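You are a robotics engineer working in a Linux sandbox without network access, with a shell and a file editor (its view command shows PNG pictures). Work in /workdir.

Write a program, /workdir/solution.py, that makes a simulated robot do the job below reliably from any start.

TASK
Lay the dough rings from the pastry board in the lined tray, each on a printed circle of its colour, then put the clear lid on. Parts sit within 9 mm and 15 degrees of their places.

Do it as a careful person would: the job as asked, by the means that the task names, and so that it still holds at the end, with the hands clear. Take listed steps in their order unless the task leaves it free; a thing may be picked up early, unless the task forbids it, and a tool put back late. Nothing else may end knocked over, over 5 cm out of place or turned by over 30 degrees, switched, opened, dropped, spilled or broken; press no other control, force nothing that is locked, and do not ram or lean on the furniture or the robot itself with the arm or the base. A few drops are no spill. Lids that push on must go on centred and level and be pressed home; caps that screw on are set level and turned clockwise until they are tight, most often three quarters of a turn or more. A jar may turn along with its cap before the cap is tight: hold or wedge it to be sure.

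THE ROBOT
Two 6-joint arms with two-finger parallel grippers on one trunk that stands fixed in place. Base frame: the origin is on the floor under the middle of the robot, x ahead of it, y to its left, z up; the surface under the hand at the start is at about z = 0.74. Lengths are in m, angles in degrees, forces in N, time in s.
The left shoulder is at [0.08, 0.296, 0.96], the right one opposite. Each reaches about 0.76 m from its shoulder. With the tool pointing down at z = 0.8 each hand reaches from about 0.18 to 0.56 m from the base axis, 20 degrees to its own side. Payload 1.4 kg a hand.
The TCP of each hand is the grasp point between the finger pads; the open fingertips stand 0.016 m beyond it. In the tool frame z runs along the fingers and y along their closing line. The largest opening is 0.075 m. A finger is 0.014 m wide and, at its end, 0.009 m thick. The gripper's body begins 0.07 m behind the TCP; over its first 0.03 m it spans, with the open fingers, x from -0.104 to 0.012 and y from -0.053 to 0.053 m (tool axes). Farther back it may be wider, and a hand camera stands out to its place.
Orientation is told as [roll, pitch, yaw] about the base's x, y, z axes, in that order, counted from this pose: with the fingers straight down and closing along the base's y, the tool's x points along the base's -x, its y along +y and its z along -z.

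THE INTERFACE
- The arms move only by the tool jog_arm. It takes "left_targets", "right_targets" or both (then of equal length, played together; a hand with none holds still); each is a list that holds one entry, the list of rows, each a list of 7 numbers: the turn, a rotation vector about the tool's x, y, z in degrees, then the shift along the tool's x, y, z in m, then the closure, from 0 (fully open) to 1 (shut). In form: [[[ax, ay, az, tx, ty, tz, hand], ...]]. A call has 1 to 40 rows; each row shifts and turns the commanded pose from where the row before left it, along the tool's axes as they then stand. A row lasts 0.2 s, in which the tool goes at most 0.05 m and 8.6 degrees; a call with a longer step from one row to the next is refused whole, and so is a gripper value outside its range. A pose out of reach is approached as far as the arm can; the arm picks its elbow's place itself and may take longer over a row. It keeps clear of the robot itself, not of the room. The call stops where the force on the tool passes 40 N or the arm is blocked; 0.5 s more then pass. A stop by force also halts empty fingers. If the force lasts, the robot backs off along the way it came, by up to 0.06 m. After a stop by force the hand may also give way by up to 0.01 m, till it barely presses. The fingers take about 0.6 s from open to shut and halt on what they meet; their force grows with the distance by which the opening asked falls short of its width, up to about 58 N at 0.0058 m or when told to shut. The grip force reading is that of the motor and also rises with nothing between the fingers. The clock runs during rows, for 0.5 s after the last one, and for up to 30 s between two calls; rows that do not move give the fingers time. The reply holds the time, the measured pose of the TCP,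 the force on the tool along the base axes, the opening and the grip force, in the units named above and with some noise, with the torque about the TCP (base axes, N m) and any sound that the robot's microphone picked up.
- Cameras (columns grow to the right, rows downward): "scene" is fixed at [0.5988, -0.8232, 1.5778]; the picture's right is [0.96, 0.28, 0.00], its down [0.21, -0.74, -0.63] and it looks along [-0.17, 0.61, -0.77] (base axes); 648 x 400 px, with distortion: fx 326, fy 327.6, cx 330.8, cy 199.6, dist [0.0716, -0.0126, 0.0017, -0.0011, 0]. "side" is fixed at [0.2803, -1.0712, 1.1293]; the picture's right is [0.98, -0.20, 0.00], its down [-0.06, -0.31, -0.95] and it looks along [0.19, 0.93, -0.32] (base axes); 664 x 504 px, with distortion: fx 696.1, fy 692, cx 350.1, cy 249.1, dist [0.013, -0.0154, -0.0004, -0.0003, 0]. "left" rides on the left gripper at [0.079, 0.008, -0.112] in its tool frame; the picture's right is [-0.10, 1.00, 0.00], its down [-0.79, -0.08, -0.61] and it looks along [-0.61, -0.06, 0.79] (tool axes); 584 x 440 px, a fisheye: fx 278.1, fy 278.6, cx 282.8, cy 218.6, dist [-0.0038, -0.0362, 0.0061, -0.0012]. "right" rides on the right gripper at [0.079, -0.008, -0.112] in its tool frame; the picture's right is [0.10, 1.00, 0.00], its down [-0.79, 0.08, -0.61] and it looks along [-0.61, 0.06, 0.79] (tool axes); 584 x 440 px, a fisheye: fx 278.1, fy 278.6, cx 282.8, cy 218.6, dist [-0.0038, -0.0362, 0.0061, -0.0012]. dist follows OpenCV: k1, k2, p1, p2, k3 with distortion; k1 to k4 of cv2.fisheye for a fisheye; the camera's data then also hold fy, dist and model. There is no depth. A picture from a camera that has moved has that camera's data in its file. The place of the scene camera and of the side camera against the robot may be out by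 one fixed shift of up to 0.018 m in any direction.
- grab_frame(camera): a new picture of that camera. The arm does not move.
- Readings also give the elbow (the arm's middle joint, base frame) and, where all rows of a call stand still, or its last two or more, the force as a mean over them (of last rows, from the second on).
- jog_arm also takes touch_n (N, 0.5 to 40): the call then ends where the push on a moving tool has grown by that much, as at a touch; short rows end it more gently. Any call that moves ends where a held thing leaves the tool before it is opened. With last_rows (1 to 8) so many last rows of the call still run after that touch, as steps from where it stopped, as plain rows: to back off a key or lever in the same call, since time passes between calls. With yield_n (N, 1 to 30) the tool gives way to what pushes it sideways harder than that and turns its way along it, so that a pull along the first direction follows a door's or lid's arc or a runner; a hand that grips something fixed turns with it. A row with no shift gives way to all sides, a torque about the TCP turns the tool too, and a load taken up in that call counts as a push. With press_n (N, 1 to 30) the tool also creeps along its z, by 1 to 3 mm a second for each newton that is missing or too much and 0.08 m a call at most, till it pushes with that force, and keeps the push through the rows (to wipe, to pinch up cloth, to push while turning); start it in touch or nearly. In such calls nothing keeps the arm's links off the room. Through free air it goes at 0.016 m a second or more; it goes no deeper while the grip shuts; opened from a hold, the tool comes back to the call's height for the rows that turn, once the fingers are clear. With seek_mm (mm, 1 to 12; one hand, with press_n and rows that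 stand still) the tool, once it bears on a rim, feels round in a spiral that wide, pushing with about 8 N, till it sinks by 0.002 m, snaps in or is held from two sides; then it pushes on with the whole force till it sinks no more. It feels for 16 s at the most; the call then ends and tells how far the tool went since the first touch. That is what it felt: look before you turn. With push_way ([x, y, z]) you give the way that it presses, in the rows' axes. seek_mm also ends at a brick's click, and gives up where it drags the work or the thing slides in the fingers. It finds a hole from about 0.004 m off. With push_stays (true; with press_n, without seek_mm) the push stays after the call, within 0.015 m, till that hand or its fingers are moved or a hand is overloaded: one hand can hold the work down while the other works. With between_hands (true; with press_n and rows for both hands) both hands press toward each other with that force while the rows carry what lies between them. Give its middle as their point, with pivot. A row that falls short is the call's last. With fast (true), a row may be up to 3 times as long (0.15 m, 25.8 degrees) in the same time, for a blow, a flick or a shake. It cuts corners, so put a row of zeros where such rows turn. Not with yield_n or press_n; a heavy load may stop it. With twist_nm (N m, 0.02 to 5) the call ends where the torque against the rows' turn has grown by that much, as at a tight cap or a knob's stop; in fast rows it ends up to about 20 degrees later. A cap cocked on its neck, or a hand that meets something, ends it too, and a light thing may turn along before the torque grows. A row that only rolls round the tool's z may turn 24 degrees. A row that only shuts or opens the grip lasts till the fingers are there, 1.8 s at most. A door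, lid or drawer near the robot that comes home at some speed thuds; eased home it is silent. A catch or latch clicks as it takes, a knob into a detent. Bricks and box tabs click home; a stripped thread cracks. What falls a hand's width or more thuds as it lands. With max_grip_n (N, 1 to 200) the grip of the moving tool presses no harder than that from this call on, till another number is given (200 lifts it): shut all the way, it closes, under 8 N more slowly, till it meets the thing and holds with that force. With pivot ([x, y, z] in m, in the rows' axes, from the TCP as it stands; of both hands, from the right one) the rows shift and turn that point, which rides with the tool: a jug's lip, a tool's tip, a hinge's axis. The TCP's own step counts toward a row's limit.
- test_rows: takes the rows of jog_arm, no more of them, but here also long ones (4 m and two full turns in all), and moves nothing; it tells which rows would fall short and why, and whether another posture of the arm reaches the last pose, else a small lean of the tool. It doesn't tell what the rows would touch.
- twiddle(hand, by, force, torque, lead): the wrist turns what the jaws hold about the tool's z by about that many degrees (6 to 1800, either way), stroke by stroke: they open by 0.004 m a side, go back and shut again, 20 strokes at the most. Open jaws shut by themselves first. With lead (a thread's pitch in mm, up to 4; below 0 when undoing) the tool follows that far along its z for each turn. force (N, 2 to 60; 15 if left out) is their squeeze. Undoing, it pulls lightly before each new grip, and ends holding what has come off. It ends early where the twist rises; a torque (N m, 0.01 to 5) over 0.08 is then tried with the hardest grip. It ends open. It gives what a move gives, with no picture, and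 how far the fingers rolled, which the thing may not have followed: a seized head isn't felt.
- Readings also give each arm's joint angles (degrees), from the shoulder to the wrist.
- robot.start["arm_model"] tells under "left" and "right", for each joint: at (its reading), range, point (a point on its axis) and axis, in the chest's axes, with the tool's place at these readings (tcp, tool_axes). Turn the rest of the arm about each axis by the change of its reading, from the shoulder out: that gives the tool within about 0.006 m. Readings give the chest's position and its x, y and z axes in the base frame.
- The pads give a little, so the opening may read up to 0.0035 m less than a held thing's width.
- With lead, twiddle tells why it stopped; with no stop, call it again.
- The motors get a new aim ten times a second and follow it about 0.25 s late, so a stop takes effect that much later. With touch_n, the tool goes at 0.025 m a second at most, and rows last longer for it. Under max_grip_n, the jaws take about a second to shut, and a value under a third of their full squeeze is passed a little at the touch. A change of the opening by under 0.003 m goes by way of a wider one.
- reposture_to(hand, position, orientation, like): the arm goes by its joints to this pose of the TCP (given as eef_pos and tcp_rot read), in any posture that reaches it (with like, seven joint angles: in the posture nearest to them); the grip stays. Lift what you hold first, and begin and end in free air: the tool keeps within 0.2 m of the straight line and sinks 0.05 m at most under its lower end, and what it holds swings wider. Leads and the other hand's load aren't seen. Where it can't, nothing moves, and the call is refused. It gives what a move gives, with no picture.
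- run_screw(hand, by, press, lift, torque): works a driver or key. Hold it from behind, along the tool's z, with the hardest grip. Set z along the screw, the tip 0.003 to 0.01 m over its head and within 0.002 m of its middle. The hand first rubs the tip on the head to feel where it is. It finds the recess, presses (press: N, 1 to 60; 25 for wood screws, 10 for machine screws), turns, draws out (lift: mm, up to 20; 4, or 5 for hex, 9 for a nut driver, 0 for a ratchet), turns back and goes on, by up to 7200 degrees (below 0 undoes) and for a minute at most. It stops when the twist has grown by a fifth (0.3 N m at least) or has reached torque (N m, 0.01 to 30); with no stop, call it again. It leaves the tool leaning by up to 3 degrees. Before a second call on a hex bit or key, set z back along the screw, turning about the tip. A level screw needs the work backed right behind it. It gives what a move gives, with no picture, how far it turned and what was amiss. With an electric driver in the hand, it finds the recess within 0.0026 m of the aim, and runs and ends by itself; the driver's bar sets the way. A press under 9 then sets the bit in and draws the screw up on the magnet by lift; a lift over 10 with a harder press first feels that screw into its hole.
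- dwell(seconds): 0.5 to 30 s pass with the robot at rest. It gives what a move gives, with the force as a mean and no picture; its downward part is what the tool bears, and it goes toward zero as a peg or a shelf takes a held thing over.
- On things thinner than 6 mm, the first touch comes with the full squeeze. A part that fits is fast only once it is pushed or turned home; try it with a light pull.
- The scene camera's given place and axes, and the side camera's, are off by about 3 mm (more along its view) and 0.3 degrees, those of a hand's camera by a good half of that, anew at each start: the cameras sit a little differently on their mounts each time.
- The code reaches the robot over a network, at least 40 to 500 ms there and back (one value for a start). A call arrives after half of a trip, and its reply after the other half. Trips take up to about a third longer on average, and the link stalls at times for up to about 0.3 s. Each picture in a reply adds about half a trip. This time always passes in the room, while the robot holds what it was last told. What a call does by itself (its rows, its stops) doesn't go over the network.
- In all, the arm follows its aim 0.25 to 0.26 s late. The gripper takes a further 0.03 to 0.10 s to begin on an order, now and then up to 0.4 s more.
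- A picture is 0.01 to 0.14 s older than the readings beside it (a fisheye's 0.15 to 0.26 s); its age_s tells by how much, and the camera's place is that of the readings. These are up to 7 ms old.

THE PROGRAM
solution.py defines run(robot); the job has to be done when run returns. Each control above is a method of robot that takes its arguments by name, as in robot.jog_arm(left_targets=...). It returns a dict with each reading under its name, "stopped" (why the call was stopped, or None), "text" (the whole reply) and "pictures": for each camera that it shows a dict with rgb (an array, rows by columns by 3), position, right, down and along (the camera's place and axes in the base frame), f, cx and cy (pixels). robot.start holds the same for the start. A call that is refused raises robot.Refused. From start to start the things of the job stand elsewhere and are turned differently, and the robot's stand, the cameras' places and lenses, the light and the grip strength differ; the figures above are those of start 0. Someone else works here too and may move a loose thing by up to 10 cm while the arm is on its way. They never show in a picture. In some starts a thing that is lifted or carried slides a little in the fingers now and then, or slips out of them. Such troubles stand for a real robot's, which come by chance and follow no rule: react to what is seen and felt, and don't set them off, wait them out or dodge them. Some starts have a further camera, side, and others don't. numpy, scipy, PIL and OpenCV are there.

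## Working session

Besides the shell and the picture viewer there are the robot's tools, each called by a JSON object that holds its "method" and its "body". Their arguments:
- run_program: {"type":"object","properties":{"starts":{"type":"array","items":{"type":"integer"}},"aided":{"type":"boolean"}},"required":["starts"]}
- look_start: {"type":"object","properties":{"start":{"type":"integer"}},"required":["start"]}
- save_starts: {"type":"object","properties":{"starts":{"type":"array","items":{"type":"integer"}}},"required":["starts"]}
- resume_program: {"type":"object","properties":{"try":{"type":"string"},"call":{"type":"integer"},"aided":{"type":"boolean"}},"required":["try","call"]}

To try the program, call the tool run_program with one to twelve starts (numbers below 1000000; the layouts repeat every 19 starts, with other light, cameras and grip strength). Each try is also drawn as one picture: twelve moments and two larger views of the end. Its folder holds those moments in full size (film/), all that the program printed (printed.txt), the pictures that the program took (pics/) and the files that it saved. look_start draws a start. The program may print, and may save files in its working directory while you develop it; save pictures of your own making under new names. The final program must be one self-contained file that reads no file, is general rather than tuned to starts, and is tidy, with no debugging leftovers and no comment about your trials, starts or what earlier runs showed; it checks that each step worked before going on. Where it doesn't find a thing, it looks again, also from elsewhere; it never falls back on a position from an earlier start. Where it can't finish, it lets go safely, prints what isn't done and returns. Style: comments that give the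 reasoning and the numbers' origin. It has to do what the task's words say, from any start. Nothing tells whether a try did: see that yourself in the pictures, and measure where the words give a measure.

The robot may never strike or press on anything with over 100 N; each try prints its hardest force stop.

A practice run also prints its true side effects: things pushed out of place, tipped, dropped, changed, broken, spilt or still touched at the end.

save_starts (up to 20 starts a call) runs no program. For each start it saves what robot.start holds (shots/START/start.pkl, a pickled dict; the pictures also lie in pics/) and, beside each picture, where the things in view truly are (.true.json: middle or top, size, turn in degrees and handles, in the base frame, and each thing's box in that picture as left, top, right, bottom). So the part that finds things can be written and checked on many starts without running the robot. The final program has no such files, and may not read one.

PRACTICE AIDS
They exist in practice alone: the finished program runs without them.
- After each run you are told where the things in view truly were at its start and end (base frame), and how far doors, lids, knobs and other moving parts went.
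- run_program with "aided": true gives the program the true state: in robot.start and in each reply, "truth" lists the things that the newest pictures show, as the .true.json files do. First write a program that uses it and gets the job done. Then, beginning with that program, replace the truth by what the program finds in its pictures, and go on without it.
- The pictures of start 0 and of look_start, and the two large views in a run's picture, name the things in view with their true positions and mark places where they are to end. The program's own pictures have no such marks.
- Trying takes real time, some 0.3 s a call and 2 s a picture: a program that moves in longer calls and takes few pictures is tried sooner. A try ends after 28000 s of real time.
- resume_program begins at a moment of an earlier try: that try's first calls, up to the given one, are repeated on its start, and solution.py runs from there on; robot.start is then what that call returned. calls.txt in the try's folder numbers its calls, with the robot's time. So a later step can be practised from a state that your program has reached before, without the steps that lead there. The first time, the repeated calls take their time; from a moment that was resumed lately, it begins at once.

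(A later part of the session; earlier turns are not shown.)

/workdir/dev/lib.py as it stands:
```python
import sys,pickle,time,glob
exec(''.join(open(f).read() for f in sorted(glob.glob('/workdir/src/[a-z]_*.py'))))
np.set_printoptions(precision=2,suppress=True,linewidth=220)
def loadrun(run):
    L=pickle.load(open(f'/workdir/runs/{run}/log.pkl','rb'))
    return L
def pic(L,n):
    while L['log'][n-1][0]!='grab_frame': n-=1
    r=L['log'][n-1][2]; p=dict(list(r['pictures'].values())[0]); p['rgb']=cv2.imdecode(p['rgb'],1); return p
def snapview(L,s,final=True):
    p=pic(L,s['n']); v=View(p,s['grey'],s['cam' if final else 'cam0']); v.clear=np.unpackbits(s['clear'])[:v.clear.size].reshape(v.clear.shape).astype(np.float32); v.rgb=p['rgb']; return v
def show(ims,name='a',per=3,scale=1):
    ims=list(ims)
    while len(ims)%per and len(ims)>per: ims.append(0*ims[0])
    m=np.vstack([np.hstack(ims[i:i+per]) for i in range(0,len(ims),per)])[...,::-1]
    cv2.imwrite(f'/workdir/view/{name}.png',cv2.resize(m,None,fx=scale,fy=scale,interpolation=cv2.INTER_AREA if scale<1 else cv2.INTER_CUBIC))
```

```bash
cd /workdir/runs && awk '$2>=290 && $2<=335' 020_start124/events.txt | cut -c1-200; awk '$2>=530 && $2<=570' 020_start124/events.txt | cut -c1-260; ls -la 020_start124
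```

```text
149   290   inhand (array([-2.7, -1.5, 17.8]), np.float64(0.4)) -> [-1.  -0.   7.6]
149   290   see l (10, 10) 14 T [ 0.1  0.1 -0.6]
151   293   inhand None -> [-1.  -0.   7.6]
151   293   see l (7, 8) 14 T [-0.4 -0.2 -0.6]
152   295   trim [0.9 0.9 0.4] -> [0.9 0.9 0.4] 0
153   296   grip 0.0627 0.1 at [ 364.8 -145.4  753.3]
155   298   see l (12, 12) 15 T [-0.  -0.2 -0. ]
155   298   laid off [-3.9 -0.7 -0.1]
155   298 plan 8 1.0s -21.0
155   298 PICK left pandan [347. 374. 747.] cost 4.4 yaw/tilt 9 40 open 64
157   306   see l (4, 4) 15 T [-0.2 -0.7  0.6]
159   308   see l (2, 2) 15 T [-0.1  0.1  1. ]
160   310   trim [-1.8 -0.5  0.4] -> [-1.8 -0.5  0.4] 0
162   314 SETBACK the left arm stopped: stopped in row 1 (left hand): the force on the tool passed its limit at 40 N (the readings are from after the stop); the commanded pose is now the measured one
164   318 plan 8 1.0s -21.0
164   318 PICK left pandan [438. 207. 756.] cost 4.4 yaw/tilt -2 40 open 73
168   324   see l (1, 1) 15 T [-0.1  0.1 -0.1]
170   326   see l (2, 2) 15 T [ 0.2 -0.1  0. ]
171   328   trim [-0.8 -0.9  1. ] -> [-0.8 -0.9  1. ] 0
173   332   grip 0.0486 7.7 at [438.9 205.7 757.3]
173   332   held [1.1 0.  9.4] 41
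173   332 LAY [ 423. -210.  752.] 0.006 cost 3.1 yaw/tilt -49 40 open 59
281   532   see r (16, 16) 18 T [ 0.2 -1.9  1.6] ~2[ 2.8  1.3 -2. ]
281   532 plan 7 1.1s -12.7
281   532 PICK right plain [ 358. -114.  755.] cost 5.7 yaw/tilt 80 6 open 59
283   537   see r (12, 13) 18 T [ 0.1 -0.2  0.1]
285   540   see r (11, 11) 18 T [-0.6  0.9  0.5]
286   542   trim [-0.7  0.7 -0.3] -> [-0.7  0.7 -0.3] 0
288   548   grip 0.0001 41.1 at [ 361.  -113.2  754.4]
289   550   grip 0.0584 0.1 at [ 368.7 -112.8  754.7]
289   550 SETBACK the jaws closed to 0.000 m, not on a ring
293   557   see r (17, 18) 18 T [0.  1.  0.5] ~0[-9.7  2.7 -3.7]
295   559   see r (13, 13) 18 T [0.2 0.2 0.2]
297   562   see r (16, 16) 18 T [ 0.6 -2.5  1.2]
297   562 plan 8 1.2s -15.3
297   562 PICK right plain [358. -78. 753.] cost 3.1 yaw/tilt 85 12 open 58
299   568   see r (11, 11) 18 T [ 0.2 -0.5  0.1]
total 64944
drwxr-xr-x  4 agent agent     4096 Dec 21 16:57 .
drwxr-xr-x 81 agent agent     4096 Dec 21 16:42 ..
-rw-r--r--  1 agent agent    10556 Jan  1  1970 calls.txt
-rw-r--r--  1 agent agent    29628 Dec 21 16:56 events.txt
drwxr-xr-x  2 agent agent     4096 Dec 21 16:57 film
-rw-r--r--  1 agent agent  1580322 Jan  1  1970 film.png
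-rw-r--r--  1 agent agent 64738990 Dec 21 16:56 log.pkl
drwxr-xr-x  2 agent agent    12288 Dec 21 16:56 pics
-rw-r--r--  1 agent agent      493 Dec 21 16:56 printed.txt
-rw-r--r--  1 agent agent   103952 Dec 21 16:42 solution.py
```

```bash
cd /workdir/runs && awk '$2>=264 && $2<=304' 020_start125/events.txt | cut -c1-220; grep -E "DRAW|drawn|SETB|SURV|PICK" 020_start125/events.txt | cut -c1-200 | tail -32; cd ../dev; cat t5.py; cat > an12.py <<'EOF'
from lib import *
L=loadrun(sys.argv[1]); last={}
for i,(n,k,r) in enumerate(L['log']):
    for t in r.get('truth') or []:
        if t['name'].startswith(sys.argv[2]):
            c=np.array(t['centre'])
            if np.linalg.norm(c[:2]-eval(sys.argv[3]))<float(sys.argv[4]) and not any(np.linalg.norm(c-p)<.002 for p in last.values()): last[i]=c; print(i+1,r['time_s'],c*1000,t.get('size'))
EOF
OMP_NUM_THREADS=1 python3 an12.py 020_start125 pandan "(.78,.25)" .15;  OMP_NUM_THREADS=1 python3 an12.py 020_start125 plain "(.37,.37)" .08
```

```text
151   264   grip 0.0666 0.0 at [ 508.9 -101.1  756.1]
153   266   see l (12, 12) 15 T [-0.3 -0.3 -1.5]
153   266   laid off [-4.   2.  -0.2]
153   266 plan 9 0.6s -28.5
153   266 PICK left plain [359. 363. 761.] cost 2.0 yaw/tilt 12 24 open 73
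155   272   see l (3, 3) 15 T [-1.  -1.8 -1.3]
157   274   see l (2, 2) 15 T [-0.3 -0.3 -0.2]
158   276   trim [-0.6 -0.2  0.2] -> [-0.6 -0.2  0.2] 0
160   283   grip 0.0107 12.0 at [364.1 362.5 760.7]
161   285   grip 0.0731 0.1 at [364.5 361.9 761.7]
161   285 SETBACK the jaws closed to 0.011 m, not on a ring
165   291   see l (11, 11) 14 T [1.3 1.  0.4] -0[359. 364. 759.]
167   294   see l (10, 11) 14 T [-0.6 -0.1 -0.1]
169   296   see l (7, 7) 14 T [0.7 0.2 0.1]
171   299   see l (11, 13) 14 T [ 0.2 -0.1  0.5]
173   301   see l (11, 12) 14 T [-0.6  0.1 -0.2]
175   304   see l (7, 8) 14 T [ 0.2  0.3 -0. ]
175   304 plan 8 0.5s -28.6
175   304 PICK left plain [638. 428. 749.] cost 2.0 yaw/tilt 12 30 open 73
 94   157 PICK right plain [374. 175. 758.] cost 2.4 yaw/tilt 75 30 open 73
 98   163 SETBACK a ring is not where it was
103   177 PICK right plain [446. 135. 758.] cost 2.0 yaw/tilt 48 30 open 73
120   209 PICK right cocoa [372. 245. 758.] cost 4.0 yaw/tilt 66 40 open 63
136   235 PICK left cocoa [595.  84. 756.] cost 1.6 yaw/tilt -22 34 open 69
153   266 PICK left plain [359. 363. 761.] cost 2.0 yaw/tilt 12 24 open 73
161   285 SETBACK the jaws closed to 0.011 m, not on a ring
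175   304 PICK left plain [638. 428. 749.] cost 2.0 yaw/tilt 12 30 open 73
190   330 PICK left pandan [447. 247. 756.] cost 0.0 yaw/tilt -8 12 open 63
205   352 PICK right pandan [405. 115. 757.] cost 2.8 yaw/tilt 50 24 open 73
225   390 PICK left cocoa [446. 320. 758.] cost 0.5 yaw/tilt 3 24 open 72
241   420 PICK left pandan [594. 174. 756.] cost 4.5 yaw/tilt -13 43 open 73
261   451 PICK left cocoa [550. 428. 747.] cost 0.3 yaw/tilt 9 18 open 73
280   485 PICK left pandan [524. 253. 756.] cost 3.5 yaw/tilt -6 34 open 73
310   537 PICK left plain [416. 396. 748.] cost 4.2 yaw/tilt 69 30 open 63
319   558 SETBACK the jaws closed to 0.000 m, not on a ring
332   581 DRAW left [750.7 287.6 746.7] to [692.7 288.7 756.7] 0.02 [ -1. 134. -90.] [ -1. 140. -90.] [-3.7 73.8 50.6  4.8 86.7 86.5]
342   607   drawn [701.2 286.9 746.7]
347   619 PICK left pandan [701. 287. 747.] cost 4.6 yaw/tilt -1 40 open 73
356   644 SETBACK the left arm stopped: stopped in row 21 (left hand): the held thing left the tool; the commanded pose is now the measured one
369   667 PICK left plain [396. 366. 752.] cost 3.8 yaw/tilt 53 30 open 62
397   718 PICK right plain [453. -40. 754.] cost 3.3 yaw/tilt 45 30 open 61
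417   746 PICK left plain [412. 395. 751.] cost 2.8 yaw/tilt -21 18 open 73
420   756 SETBACK a ring is not where it was
428   766 DRAW left [767.7  98.5 749.5] to [663.9 128.1 759.5] 0.02 [-10.9 120.  -90. ] [-15.9 140.  -90. ] [ 13.   80.4  47.7 -13.3  91.8  91.1]
437   786   drawn [669.6 124.3 749.5]
437   786 PICK left plain [670. 124. 750.] cost 4.1 yaw/tilt -16 37 open 67
458   825 SURVEY
481   863 SURVEY
505   913 SURVEY
545   987 SETBACK the tray has moved
554  1000 SETBACK the right arm stopped: right hand out of reach, approached as far as the arm can
from lib import *
L=loadrun(sys.argv[1]); S=L['snap']; ims=[]
for n in map(int,sys.argv[2:]):
    s=min(S,key=lambda s:abs(s['n']-n))
    p=pic(L,s['n']); v=View(p,s['grey'],s['cam']); v.clear=np.unpackbits(s['clear'])[:v.clear.size].reshape(v.clear.shape).astype(np.float32)
    rings=v.rings([]); circles=v.circles(rings); im=p['rgb'].copy(); im[v.clear<.5]=im[v.clear<.5]//2+(40,0,40)
    for fs,col in ((rings,(255,0,0)),(circles,(0,0,255))):
        for f in fs: cv2.putText(im,str(f[0]),tuple(map(int,v.project(f[1])+(-4,4))),0,.45,col,2)
    cv2.putText(im,str(s['n']),(5,20),0,.7,(255,255,0),2); ims.append(im)
show(ims,per=3)
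1 2.4 [759. 290. 748.] [0.049, 0.051, 0.015]
339 601.2 [763. 289. 747.] [0.049, 0.051, 0.015]
340 604.4 [712. 291. 748.] [0.049, 0.051, 0.015]
356 643.5 [847. 191. 765.] [0.049, 0.051, 0.015]
357 645.0 [834. 184. 764.] [0.049, 0.051, 0.015]
358 646.0 [829. 181. 764.] [0.049, 0.051, 0.015]
1 2.4 [374. 368. 756.] [0.051, 0.052, 0.016]
160 283.1 [410. 373. 765.] [0.051, 0.052, 0.016]
318 556.7 [404. 370. 755.] [0.051, 0.052, 0.016]
379 685.6 [406. 370. 755.] [0.051, 0.052, 0.016]
382 689.8 [410. 370. 755.] [0.051, 0.052, 0.016]
383 691.4 [420. 368. 756.] [0.051, 0.052, 0.016]
```

```bash
cd /workdir; ls; cat build.sh; wc -l src/*.py; ls runs | tail -30; cat /tmp/ed.py
```

```text
build.sh
dev
pics
runs
shots
solution.py
src
start0
view
#!/bin/bash
# build.sh [experiment file]  -> solution.py with logging;  build.sh final -> plain
cd /workdir
if [ "$1" = final ]; then cat src/[a-z]_*.py > solution.py; else cat src/[a-z]_*.py $1 dev/wrap.py > solution.py; fi
python3 -m pyflakes solution.py 2>/dev/null; python3 -c "import ast;ast.parse(open('solution.py').read())"; wc -l solution.py
  190 src/a_geometry.py
  306 src/b_vision.py
  379 src/c_belief.py
  205 src/d_arm.py
  135 src/e_planner.py
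  564 src/f_job.py
 1779 total
018_start100
018_start103
018_start104
018_start105
018_start109
018_start110
018_start112
018_start131
018_start150
018_start95
018_start96
018_start98
019_start0
019_start10
019_start12
019_start13
019_start17
019_start3
019_start4
019_start6
019_start7
019_start9
020_start114
020_start115
020_start116
020_start119
020_start122
020_start124
020_start125
020_start129
def sub(f,old,new,n=1):
    f='/workdir/'+f; s=open(f).read()
    assert s.count(old)>=1,('missing',old[:60]); assert n!=1 or s.count(old)==1,('many',old[:60])
    open(f,'w').write(s.replace(old,new))
def cut(f,a,b,new):
    f='/workdir/'+f; s=open(f).read(); i=s.index(a); j=s.index(b,i) if b else len(s)
    open(f,'w').write(s[:i]+new+s[j:])
```

```bash
cd /workdir; cat src/a_geometry.py src/b_vision.py | head -520
```

```text
"""Lay the dough rings on the printed circles of their colour, then put the lid on the tray.

The arms are soft and their readings are off by some degrees, while the rings must go
between neighbours with a few millimetres to spare.  So the program
  * keeps one Kalman filter over each arm's errors and the places of tray and rings, fed by
    the hand cameras (Belief),
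  * leads every joint by its friction lag and trims the last millimetres (Arm),
  * picks hand, yaw and tilt of each grasp for reach and clearance (Planner), and
  * always works from what it last saw, so a moved or lost ring is just another ring to lay (Job).
Lengths are in m and angles in radians, unless a name or comment says otherwise.
"""
import itertools
from functools import partial

import cv2
import numpy as np
from scipy.spatial.transform import Rotation

DEG = np.pi / 180
UP = np.array([0.0, 0.0, 1.0])

# The arm's links and ranges, from robot.start["arm_model"] (its third joint is fixed and left out).
COLUMN = np.array([0.06, 0.30, 0.96])   # where the left arm's first axis stands; the right is mirrored
SHOULDER, UPPER_ARM, FOREARM, WRIST = 0.02, 0.264, 0.2522, 0.074
STRAIGHT_ELBOW = 13.76 * DEG
TCP_FROM_WRIST = np.array([0.044, 0.0, 0.1664])
JOINT_LOW = np.array([-140, -85, 19, -87, 3, -117]) * DEG
JOINT_HIGH = np.array([140, 117, 174, 87, 177, 117]) * DEG
# The arms stand in columns on a deck, whose front edge and top are measured in the pictures.
DECK_X, DECK_Z, COLUMN_RADIUS = 0.168, 0.857, 0.07

# The things' sizes, measured in the pictures.
TABLE_Z, BOARD_Z, TRAY_FLOOR_Z, TRAY_TOP_Z = 0.740, 0.749, 0.744, 0.782
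RING_CORE, TUBE_WIDTH, TUBE_HEIGHT = 0.017, 0.0083, 0.0078   # a torus: its middle line and the tube's half axes
RING_RADIUS = RING_CORE + TUBE_WIDTH
CIRCLE_RADIUS = 0.026
TRAY_HALF = np.array([0.179, 0.1285])
TRAY_WALL = 0.034                        # from the outer rim in to the flat floor
CELLS = np.array([(column, row) for row in (-1, 0, 1) for column in range(-2, 3)], float)
CELL_PITCH = np.array([0.0587, 0.0643])
LID_HALF, LID_CORNER, LID_RIM = np.array([0.1793, 0.129]), 0.034, 0.0125
LID_LIP = 0.0095                         # from the underside of its lips up to the middle of its rim
HANDLE_HALF, HANDLE_TOP = np.array([0.0342, 0.0096]), 0.0245
COLOURS = ("plain", "cocoa", "pandan")

# The fingertips end 0.016 beyond the TCP; 7 mm short of that, the pads meet a lying ring at its waist.
FINGERTIP, GRASP = 0.016 * UP, 0.009 * UP
FULL_OPENING = 0.075


# ---------------------------------------------------------------- geometry

def unit(v):
    return v / (np.linalg.norm(v, axis=-1, keepdims=True) + 1e-12)


def ramp(x, zero, one):
    return np.clip((x - zero) / (one - zero), 0, 1)


def turn(axis, angle):
    """Rotation matrices about base axis 0, 1 or 2."""
    i, j = (axis + 1) % 3, (axis + 2) % 3
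    m = np.zeros(np.shape(angle) + (3, 3))
    m[..., axis, axis] = 1
    m[..., i, i] = m[..., j, j] = np.cos(angle)
    m[..., j, i] = np.sin(angle)
    m[..., i, j] = -m[..., j, i]
    return m


def pose(rotation, position):
    m = np.zeros(np.shape(rotation)[:-2] + (4, 4))
    m[..., :3, :3], m[..., :3, 3], m[..., 3, 3] = rotation, position, 1
    return m


def small_pose(six):
    """A pose from a shift and a rotation vector."""
    return pose(Rotation.from_rotvec(six[3:]).as_matrix(), six[:3])


def carry(frame, points):
    """Points given in a frame (or in each of a stack of frames), in that frame's parent."""
    points = np.asarray(points, float)
    shift = frame[..., None, :3, 3] if points.ndim > 1 else frame[..., :3, 3]
    return points @ np.swapaxes(frame[..., :3, :3], -1, -2) + shift


def heading(yaw, tilt, roll=0.0):
    """Tool axes with the fingers leaning from straight down by tilt, toward the direction yaw."""
    return turn(2, yaw) @ turn(1, np.pi - tilt) @ turn(2, roll)


def aim(point, rotation, held=GRASP):
    """The tool pose that puts the tool's point `held` on `point`."""
    return pose(rotation, point - rotation @ held)


def raised(frame, by):
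    return pose(frame[..., :3, :3], frame[..., :3, 3] + by * UP)


def difference(a, b):
    """Rotation vector and shift from pose a to pose b, in a's axes."""
    step = np.linalg.inv(a) @ b
    return Rotation.from_matrix(step[:3, :3]).as_rotvec(), step[:3, 3]


def box_distance(points, box):
    """Signed distance in plan from a rectangle (middle, yaw, half sides)."""
    middle, yaw, half = box
    out = np.abs((points[..., :2] - middle) @ turn(2, yaw)[:2, :2]) - half
    return np.linalg.norm(np.maximum(out, 0), axis=-1) + np.minimum(out.max(-1), 0)


def column_of(side):
    """Foot of an arm's first axis; side is +1 for the right arm and -1 for the left."""
    return COLUMN * (1, -side, 1)


def forward(side, q):
    """Tool pose at joint angles q (or a stack of them), and a point on each joint's axis with its direction."""
    q = np.moveaxis(q, -1, 0)
    plane = turn(2, side * q[0])
    shoulder = column_of(side) + SHOULDER * plane[..., 0]
    elbow = shoulder + UPPER_ARM * (plane @ turn(1, q[1]))[..., 2]
    wrist = elbow + FOREARM * (plane @ turn(1, q[1] + q[2] - STRAIGHT_ELBOW))[..., 2]
    hand = plane @ turn(1, q[1] + q[2] + q[3])
    flange = wrist + WRIST * hand[..., 2]
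    tool = hand @ turn(0, side * (q[4] - np.pi / 2)) @ turn(2, side * q[5])
    points = np.array(np.broadcast_arrays(column_of(side), shoulder, elbow, wrist, flange, flange))
    axes = np.array(np.broadcast_arrays(side * UP, *[plane[..., 1]] * 3, side * hand[..., 0], side * tool[..., 2]))
    return pose(tool, flange + tool @ TCP_FROM_WRIST), points, axes


def inverse(side, tool):
    """Joint angles for a tool pose (or a stack of them); out of reach, the elbow comes out straight."""
    flange = carry(tool, -TCP_FROM_WRIST) - column_of(side)
    azimuth = np.arctan2(flange[..., 1], flange[..., 0])
    m = turn(2, -azimuth) @ tool[..., :3, :3]
    pitch = np.arctan2(m[..., 0, 2], m[..., 2, 2]) % (2 * np.pi)
    out = np.hypot(flange[..., 0], flange[..., 1]) - SHOULDER - WRIST * np.sin(pitch)
    up = flange[..., 2] - WRIST * np.cos(pitch)
    bend = np.arccos(np.clip((out**2 + up**2 - UPPER_ARM**2 - FOREARM**2) / (2 * UPPER_ARM * FOREARM), -1, 1))
    shoulder = np.arctan2(out, up) - np.arctan2(FOREARM * np.sin(bend), UPPER_ARM + FOREARM * np.cos(bend))
    elbow = bend + STRAIGHT_ELBOW
    return np.stack([side * azimuth, shoulder, elbow, pitch - shoulder - elbow,
                     np.pi / 2 - side * np.arcsin(m[..., 1, 2]), side * np.arctan2(m[..., 1, 0], m[..., 1, 1])], -1)


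def joints_near(side, tool, q):
    """Joint angles for a read pose, close to q: near a straight elbow the pose alone tells them badly."""
    for _ in range(2):
        now, points, axes = forward(side, q)
        rotation, shift = (now[:3, :3] @ v for v in difference(now, tool))
        # Weights: the pose is read to 0.04 degrees and 0.15 mm, q is good to 0.3 degrees.
        slopes = np.c_[axes / (0.04 * DEG), np.cross(axes, now[:3, 3] - points) / 0.00015]
        miss = np.r_[rotation / (0.04 * DEG), shift / 0.00015]
        q = q + np.linalg.solve(slopes @ slopes.T + np.eye(6) / (0.3 * DEG) ** 2, slopes @ miss)
    return q


def between(side, a, b, share):
    """A pose part way from a to b.  It swings round the arm's column, so it stays in reach and off the
    trunk, and it turns the way that the joints do, which is not always the shorter way."""
    ends = [complex(*(t[:2, 3] - column_of(side)[:2])) for t in (a, b)]
    radius = abs(ends[0]) + share * (abs(ends[1]) - abs(ends[0]))
    azimuth = np.angle(ends[0]) + share * np.angle(ends[1] / ends[0])
    position = column_of(side) + radius * turn(2, azimuth)[:, 0]
    position[2] = a[2, 3] + share * (b[2, 3] - a[2, 3])
    return pose(forward(side, (1 - share) * inverse(side, a) + share * inverse(side, b))[0][:3, :3], position)


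def finger_points(opening):
    """Corners of slices through both fingers, in tool axes: [finger, point, xyz].

    A finger is 14 by 9 mm at its end; the edge away from the camera flares by 42 degrees, up to the body.
    """
    slices = [(x, opening / 2 + y, 0.016 - back)
              for back in (0, 0.008, 0.016, 0.03, 0.045, 0.065, 0.086)
              for x in np.linspace(0.007, -min(0.007 + 0.9 * back + 3 * max(back - 0.045, 0), 0.104), 3)
              for y in (0, 0.009 + 0.22 * max(back - 0.025, 0))]
    return np.array([slices, np.multiply(slices, (1, -1, 1))])


# The gripper's body as the task gives it, and the camera: a cube of about 26 mm round its lens.
BODY_POINTS = np.array([(x, y, -0.07) for x in np.linspace(-0.104, 0.012, 10) for y in (-0.053, 0, 0.053)])
CAMERA_CUBE = np.array(list(itertools.product((-0.013, 0.013), repeat=3)))


# ---------------------------------------------------------------- pictures

AROUND = np.linspace(0, 2 * np.pi, 48, endpoint=False)
SPOKES = np.stack([np.cos(AROUND), np.sin(AROUND), 0 * AROUND], -1)


def grey_of(rgb):
    """A camera's colour cast: the commonest (log R/G, log B/G) in a wide view, which is the grey table and wall."""
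    pixels = rgb[::3, ::3].reshape(-1, 3).astype(float)
    pixels = pixels[(pixels.min(1) > 50) & (pixels.max(1) < 240)]
    if len(pixels) < 100:
        return np.zeros(2)
    chroma = np.log(pixels[:, [0, 2]] / pixels[:, [1]])
    mode = np.median(chroma, 0)
    for radius in (0.15, 0.1, 0.06, 0.06):
        distance = np.linalg.norm(chroma - mode, axis=1)
        mode = np.median(chroma[distance <= max(radius, distance.min())], 0)
    return mode


def robust_solve(rows, misses, usable, scale, stiffness):
    """Least squares that sheds misses well over `scale`; `stiffness` holds each unknown near zero."""
    weights = usable.astype(float)
    for width in (4, 3, 2, 1, 1, 1):
        weighted = rows * weights[:, None]
        solution = np.linalg.solve(weighted.T @ rows + np.diag(stiffness), weighted.T @ misses)
        left = misses - rows @ solution
        weights = usable / (1 + (left / (width * scale)) ** 2) ** 2
    return solution, usable & (np.abs(left) < 1.5 * scale)


def peak_offsets(profiles, steps):
    """Where along each profile its highest value lies, refined by a parabola."""
    top = profiles[:, 1:-1].argmax(1) + 1
    before, at, after = (profiles[np.arange(len(top)), top + k] for k in (-1, 0, 1))
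    refine = np.clip((before - after) / (2 * (before - 2 * at + after) - 1e-9), -1, 1)
    return steps[top] + refine * (steps[1] - steps[0])


def rounded_rectangle(half, corner, count):
    """Points round a rectangle with rounded corners, `count` on each side, and their outward normals."""
    points, normals = [], []
    for quarter in turn(2, np.arange(4) * np.pi / 2):
        inner = np.r_[np.abs(half @ quarter[:2, :2]) - corner, 0]
        for along, angle in [(a, 0) for a in np.linspace(-1, 1, count)] + [(1, 30 * DEG), (1, 60 * DEG)]:
            normals.append(quarter @ turn(2, angle)[:, 0])
            points.append(quarter @ (inner * (1, along, 0)) + corner * normals[-1])
    return np.array(points), np.array(normals)


def lid_edges():
    """The edges of the lid's blue parts (rim outside and inside, handle) in its own axes:
    points, normals away from the blue, and the heights of each edge's foot and top."""
    parts = ((LID_HALF, LID_CORNER, 21, 1, -0.0007, 0.0007), (LID_HALF - LID_RIM, LID_CORNER - LID_RIM, 21, -1, -0.0007, 0.0007),
             (HANDLE_HALF, 0.004, 5, 1, 0.005, HANDLE_TOP))
    edges = []
    for half, corner, count, sign, foot, top in parts:
        points, normals = rounded_rectangle(half, corner, count)
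        edges.append((points, sign * normals, np.tile((foot, top), (len(points), 1))))
    return [np.concatenate(column) for column in zip(*edges)]


class View:
    """One picture of a hand camera, with the camera's pose as far as it is known."""

    def __init__(self, picture, grey, camera):
        self.camera = camera
        self.focal = np.array([picture["f"], picture["fy"]])
        self.centre = np.array([picture["cx"], picture["cy"]])
        self.distortion = np.asarray(picture["dist"], float)
        self.grey = np.float32(grey)
        self.rgb = cv2.GaussianBlur(picture["rgb"].astype(np.float32), (0, 0), 0.6) + 2
        self.tell_colours()
        # The fisheye's picture ends in a black rim at about 290 px from its middle.
        v, u = np.indices(self.blue.shape)
        self.clear = (np.hypot(u - self.centre[0], v - self.centre[1]) < 1.03 * self.focal[0]).astype(np.float32)

    def tell_colours(self):
        """Soft masks.  Log colour ratios do not change with shadow.  Against grey, (red, blue) is about
        (.05, -.20) on plain dough, (.33, -.26) on cocoa, (-.18, -.56) on pandan, (.16, -.25) on the
        board's wood and (-.5, .4) on the lid's rim."""
        self.log = np.log(self.rgb + 6)
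        green = self.rgb[..., 1]
        red = np.log(self.rgb[..., 0] / green) - self.grey[0]
        blue = np.log(self.rgb[..., 2] / green) - self.grey[1]
        lit = ramp(green, 12, 26)
        plain = ramp(red, 0.15, 0.07) * ramp(red, -0.1, -0.03) * ramp(blue, -0.05, -0.13) * ramp(blue, -0.42, -0.32)
        # The blurred edges of yellow print have that hue too, but are thin; so have a ring's shadow
        # and its mirror image in the tray's wall, but these are half as bright as the ring beside them.
        plain = cv2.morphologyEx(plain * ramp(green / np.percentile(green, 70), 0.35, 0.6), cv2.MORPH_OPEN, np.ones((3, 3)))
        brightest = cv2.dilate(green * ramp(plain, 0.2, 0.6), np.ones((31, 31))) + 1
        self.dough = [
            plain * ramp(green / brightest, 0.52, 0.7),
            ramp(red, 0.19, 0.29) * ramp(blue, -0.5, -0.42) * ramp(blue, 0.1, 0.0) * lit,
            ramp(red, -0.02, -0.13) * ramp(blue, -0.2, -0.4) * lit]
        self.wood = ramp(red, 0.06, 0.11) * ramp(blue, -0.1, -0.17)
        self.blue = ramp(blue - red, 0.25, 0.65) * ramp(blue, 0.05, 0.25) * ramp(red, 0, -0.2) * lit

    def see_through(self, lid):
        """Take off the haze of the lid's pane: a bluish 0.3 of the brightness that paper has under it."""
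        pane = self.area(carry(lid, rounded_rectangle(LID_HALF - LID_RIM, LID_CORNER - LID_RIM, 21)[0])) & (self.clear > 0)
        if pane.any():
            tint = np.exp([self.grey[0] - 0.13, 0, self.grey[1] + 0.13])
            self.rgb[pane] = np.maximum(self.rgb[pane] - 0.3 * np.percentile(self.rgb[pane, 1], 75) * tint, 2)
            self.clear[cv2.dilate(self.blue, np.ones((3, 3))) > 0.5] = 0
            self.tell_colours()

    @property
    def eye(self):
        return self.camera[:3, 3]

    def project(self, points):
        local = (points - self.eye) @ self.camera[:3, :3]
        off_axis = np.hypot(local[..., 0], local[..., 1]) + 1e-12
        angle = np.minimum(np.arctan2(off_axis, local[..., 2]), 1.5)
        bent = angle * np.polyval([*self.distortion[::-1], 1], angle**2)
        return local[..., :2] * (bent / off_axis)[..., None] * self.focal + self.centre

    def sample(self, image, points):
        pixels = self.project(points).astype(np.float32)
        return cv2.remap(np.asarray(image, np.float32), pixels[..., 0], pixels[..., 1], cv2.INTER_LINEAR)

    def area(self, outline):
        """The pixels inside an outline, whose points lie close enough to follow the fisheye's bending."""
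        return cv2.fillPoly(np.zeros_like(self.clear), [np.round(self.project(outline)).astype(np.int32)], 1) > 0

    def hide(self, points):
        """Leave out the part of the picture that something with these corner points covers."""
        hull = cv2.convexHull(np.round(self.project(points)).astype(np.int32))
        cv2.fillConvexPoly(self.clear, hull, 0)
        cv2.polylines(self.clear, [hull], True, 0, 5)

    def slant(self, points):
        """Angle from the vertical under which the points are seen."""
        return np.arccos(unit(self.eye - points)[..., 2])

    def on_level(self, point, z):
        """Where the line of sight through a point meets the height z."""
        return self.eye + (point - self.eye) * (z - self.eye[2]) / (point[2] - self.eye[2])

    def plan_grid(self, z, cell):
        """Points at height z over what the camera sees steeply enough."""
        extent = np.clip(1.8 * (self.eye[2] - z) + 0.04, 0.1, 0.6)
        reach = np.arange(-extent, extent, cell)
        return np.stack(np.broadcast_arrays(self.eye[0] + reach, self.eye[1] + reach[:, None], z), -1)

    def spots(self, images, z, bands, least):
        """Middles of round patterns in the plan view of each image at height z, as (image's index, point).

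        bands lists the pattern as (inner radius, outer radius, weight of the mean over that band).
        """
        cell = 0.002
        grid = self.plan_grid(z, cell)
        clear = self.sample(self.clear, grid)
        radius = np.hypot(*np.mgrid[-18:19, -18:19]) * cell
        kernel = sum(weight * (band := (radius >= inner) & (radius < outer)) / band.sum() for inner, outer, weight in bands)
        found = []
        for index, image in enumerate(images):
            score = cv2.filter2D(self.sample(image, grid) * clear, -1, kernel)
            peaks = (score >= cv2.dilate(score, np.ones((17, 17)))) & (score > least)
            found += [(index, point) for point in grid[peaks][np.argsort(-score[peaks])[:40]]]
        return found

    def ring_outline(self, middle, axis):
        """Points on the silhouette of a ring, and the silhouette's outward normals there."""
        sight = unit(middle - self.eye)
        across = unit(np.cross(sight, self.camera[:3, 1]))
        normals = SPOKES[:, :1] * across + SPOKES[:, 1:2] * np.cross(sight, across)
        for _ in range(3):
            along = (normals @ axis)[:, None]
            flat = normals - along * axis
            tube = np.sqrt(TUBE_WIDTH**2 * (1 - along**2) + (TUBE_HEIGHT * along) ** 2)
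            points = middle + RING_CORE * unit(flat) + (TUBE_WIDTH**2 * flat + TUBE_HEIGHT**2 * along * axis) / tube
            rays = unit(points - self.eye)
            normals = unit(normals - (normals * rays).sum(1, keepdims=True) * rays)
        return points, normals

    def fit_ring(self, colour, middle, axis=UP):
        """Fit a ring's silhouette near `middle`.  Gives its middle (the range comes from its size)
        and the share of the outline that agrees, or None."""
        steps = np.linspace(-0.006, 0.006, 31)
        for _ in range(3):
            points, normals = self.ring_outline(middle, axis)
            probes = points[:, None] + normals[:, None] * steps[:, None]
            dough = self.sample(self.dough[colour], probes)
            fall = cv2.GaussianBlur(-np.gradient(dough, axis=1), (9, 1), 1.5)
            usable = ((dough[:, :10].mean(1) > 0.4) & (dough[:, -6:].mean(1) < 0.35)
                      & (self.sample(self.clear, probes[:, 10:21]).min(1) > 0.5))
            if usable.sum() < 14:
                return None
            distance = np.linalg.norm(middle - self.eye)
            shift, agree = robust_solve(normals, peak_offsets(fall, steps), usable,
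                                        0.0005 + 0.5 * distance / self.focal[0], np.full(3, 0.002))
            middle = middle + shift
        # An outline seen from one side only would trade place against size.
        if np.linalg.norm(SPOKES[agree].sum(0)) > 0.55 * agree.sum():
            return None
        return middle, agree.mean()

    def on_ring(self, image, middle):
        """The mean of an image over the top of a ring at this place."""
        return self.sample(image, (middle + RING_CORE * SPOKES)[None]).mean()

    def lacks_ring(self, colour, middle):
        """Whether a ring at this place would be in the picture, and its colour isn't there."""
        return self.on_ring(self.clear, middle) > 0.8 and self.on_ring(self.dough[colour], middle) < 0.15

    def rings(self, expected):
        """All rings in view as (colour, middle, share of the outline seen); `expected` are further places to try."""
        bands = ((0.011, 0.023, 1), (0, 0.005, -0.3), (0.029, 0.036, -0.7))
        found = []
        for colour, seed in self.spots(self.dough, BOARD_Z + 0.004, bands, 0.3) + expected:
            limit = 80 * DEG if np.linalg.norm(seed - self.eye) < 0.25 else 68 * DEG
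            if self.slant(seed) > limit or any(np.linalg.norm(self.on_level(f[1], seed[2]) - seed) < 0.02 for f in found):
                continue
            fit = self.fit_ring(colour, seed)
            if fit and fit[1] > 0.4 and 0.85 < np.linalg.norm(fit[0] - self.eye) / np.linalg.norm(seed - self.eye) < 1.2:
                found.append((colour, *fit))
        return found

    def fit_circle(self, middle):
        """Fit a printed circle near `middle`: its colour, middle and the share of its line seen, or None."""
        steps, radius = np.linspace(-0.004, 0.004, 33), CIRCLE_RADIUS
        for _ in range(3):
            probes = middle + SPOKES[:, None] * (radius + steps[:, None])
            # All three inks are dark in blue, and the paper is bright.
            ink = cv2.GaussianBlur(-self.sample(self.log[..., 2], probes), (17, 1), 3)
            usable = ((ink.max(1) > ink[:, 0] + 0.08) & (ink.max(1) > ink[:, -1] + 0.04)
                      & (self.sample(self.clear, probes).min(1) > 0.5))
            if usable.sum() < 24:
                return None
            shift, agree = robust_solve(np.c_[SPOKES[:, :2], np.ones(len(SPOKES))], peak_offsets(ink, steps),
                                        usable, 0.0007, np.full(3, 0.01))
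            middle, radius = middle + (*shift[:2], 0), radius + shift[2]
        if agree.mean() < 0.6 or abs(radius / CIRCLE_RADIUS - 1) > 0.12:
            return None
        line, paper = self.sample(self.log, middle + SPOKES[agree] * np.array([radius, 0.6 * radius])[:, None, None])
        red, green, blue = np.median(paper - line, 0)   # what the ink takes from the paper's light
        colour = 2 if red > green else 0 if green < 0.55 * blue else 1
        return (colour, middle, agree.mean()) if blue > 0.1 else None

    def circles(self, rings):
        """All printed circles in view that no ring lies on."""
        lines = np.minimum(cv2.morphologyEx(self.log[..., 2], cv2.MORPH_BLACKHAT, np.ones((11, 11))), 0.3)
        covered = [self.on_level(middle, TRAY_FLOOR_Z + TUBE_HEIGHT) for _, middle, _ in rings]
        found = []
        for _, seed in self.spots([lines], TRAY_FLOOR_Z, ((0.024, 0.028, 1), (0.009, 0.02, -1)), 0.07):
            free = all(np.linalg.norm(seed - c) > 0.04 for c in covered)
            if free and self.slant(seed) < 62 * DEG and (fit := self.fit_circle(seed)):
                found.append(fit)
        return found

    def spot_lid(self, z):
        """The pose at which a lid at height z best covers the blue in the picture, or None."""
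        cell = 0.004
        grid = self.plan_grid(z, cell)
        blue = self.sample(self.blue * self.clear, grid)
        around = np.stack(np.mgrid[-60:61, -60:61][::-1], -1) * cell
        best = 0.3, None
        for yaw in np.arange(-90, 90, 3) * DEG:
            edge = box_distance(around, (0, yaw, LID_HALF - LID_CORNER)) - LID_CORNER
            parts = ((np.abs(edge + LID_RIM / 2) < 0.005, 0.8), (box_distance(around, (0, yaw, HANDLE_HALF)) < 0, 0.2),
                     ((edge < -0.035) & (edge > -0.09), -1))
            score = cv2.filter2D(blue, -1, sum(weight * part / part.sum() for part, weight in parts),
                                 borderType=cv2.BORDER_CONSTANT)
            if score.max() > best[0]:
                best = score.max(), pose(turn(2, yaw), grid.reshape(-1, 3)[score.argmax()])
        return best[1]

    def fit_lid(self, lid, doubt):
        """Fit the lid's edges near a pose that may be off by `doubt` (shift and turn, in the lid's axes).
        Gives the pose and how many points of its edges agree with it, or (None, 0) if too few do."""
        points, normals, heights = lid_edges()
        guess = lid
        for span in (0.012, 0.009, 0.005, 0.004, 0.004):
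            eye = carry(np.linalg.inv(lid), self.eye)
            # An edge that faces the camera shows its foot, one that faces away its top.
            at = points + np.where(((eye - points) * normals).sum(1) > 0, *heights.T)[:, None] * UP
            steps = np.linspace(-span, span, 41)
            probes = carry(lid, at[:, None] + normals[:, None] * steps[:, None])
            fall = cv2.GaussianBlur(-np.gradient(self.sample(self.blue, probes), axis=1), (9, 1), 1.5)
            in_view = self.sample(self.clear, probes).min(1) > 0.5
            usable = in_view & (fall.max(1) > 0.06)
            # What an edge's picture measures is the shift across both the edge and the line of sight.
            across = unit(np.cross(np.cross(UP, normals), at - eye))
            misses = peak_offsets(fall, steps) * (across * normals).sum(1)
            rotation, shift = difference(guess, lid)
            rows, so_far = np.c_[across, np.cross(at, across)], np.r_[shift, rotation]
            # Neighbouring points err together, so each counts as no better than 2 mm against the doubt.
            step, agree = robust_solve(rows, misses + rows @ so_far, usable, 0.0004 + span / 8, (0.002 / np.array(doubt)) ** 2)
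            lid = guess @ small_pose(step)
        if agree.sum() < max(40, 0.5 * in_view.sum()) or (np.abs(normals[agree, :2]) > 0.8).sum(0).min() < 4:
            return None, 0
        return lid, agree.sum()

    def find_lid(self):
        """The pose of a lid on the table, on the tray or leaning between them, or None."""
        fits = []
        for z in (TABLE_Z + LID_LIP, TRAY_TOP_Z):
            fit = self.spot_lid(z), 0
            for _ in range(3):   # each fit mends some of what a poor first guess left
                fit = fit if fit[0] is None else self.fit_lid(fit[0], (0.02, 0.02, 0.02, 0.1, 0.1, 0.1))
            fits.append(fit)
        return max(fits, key=lambda fit: fit[1])[0]
```

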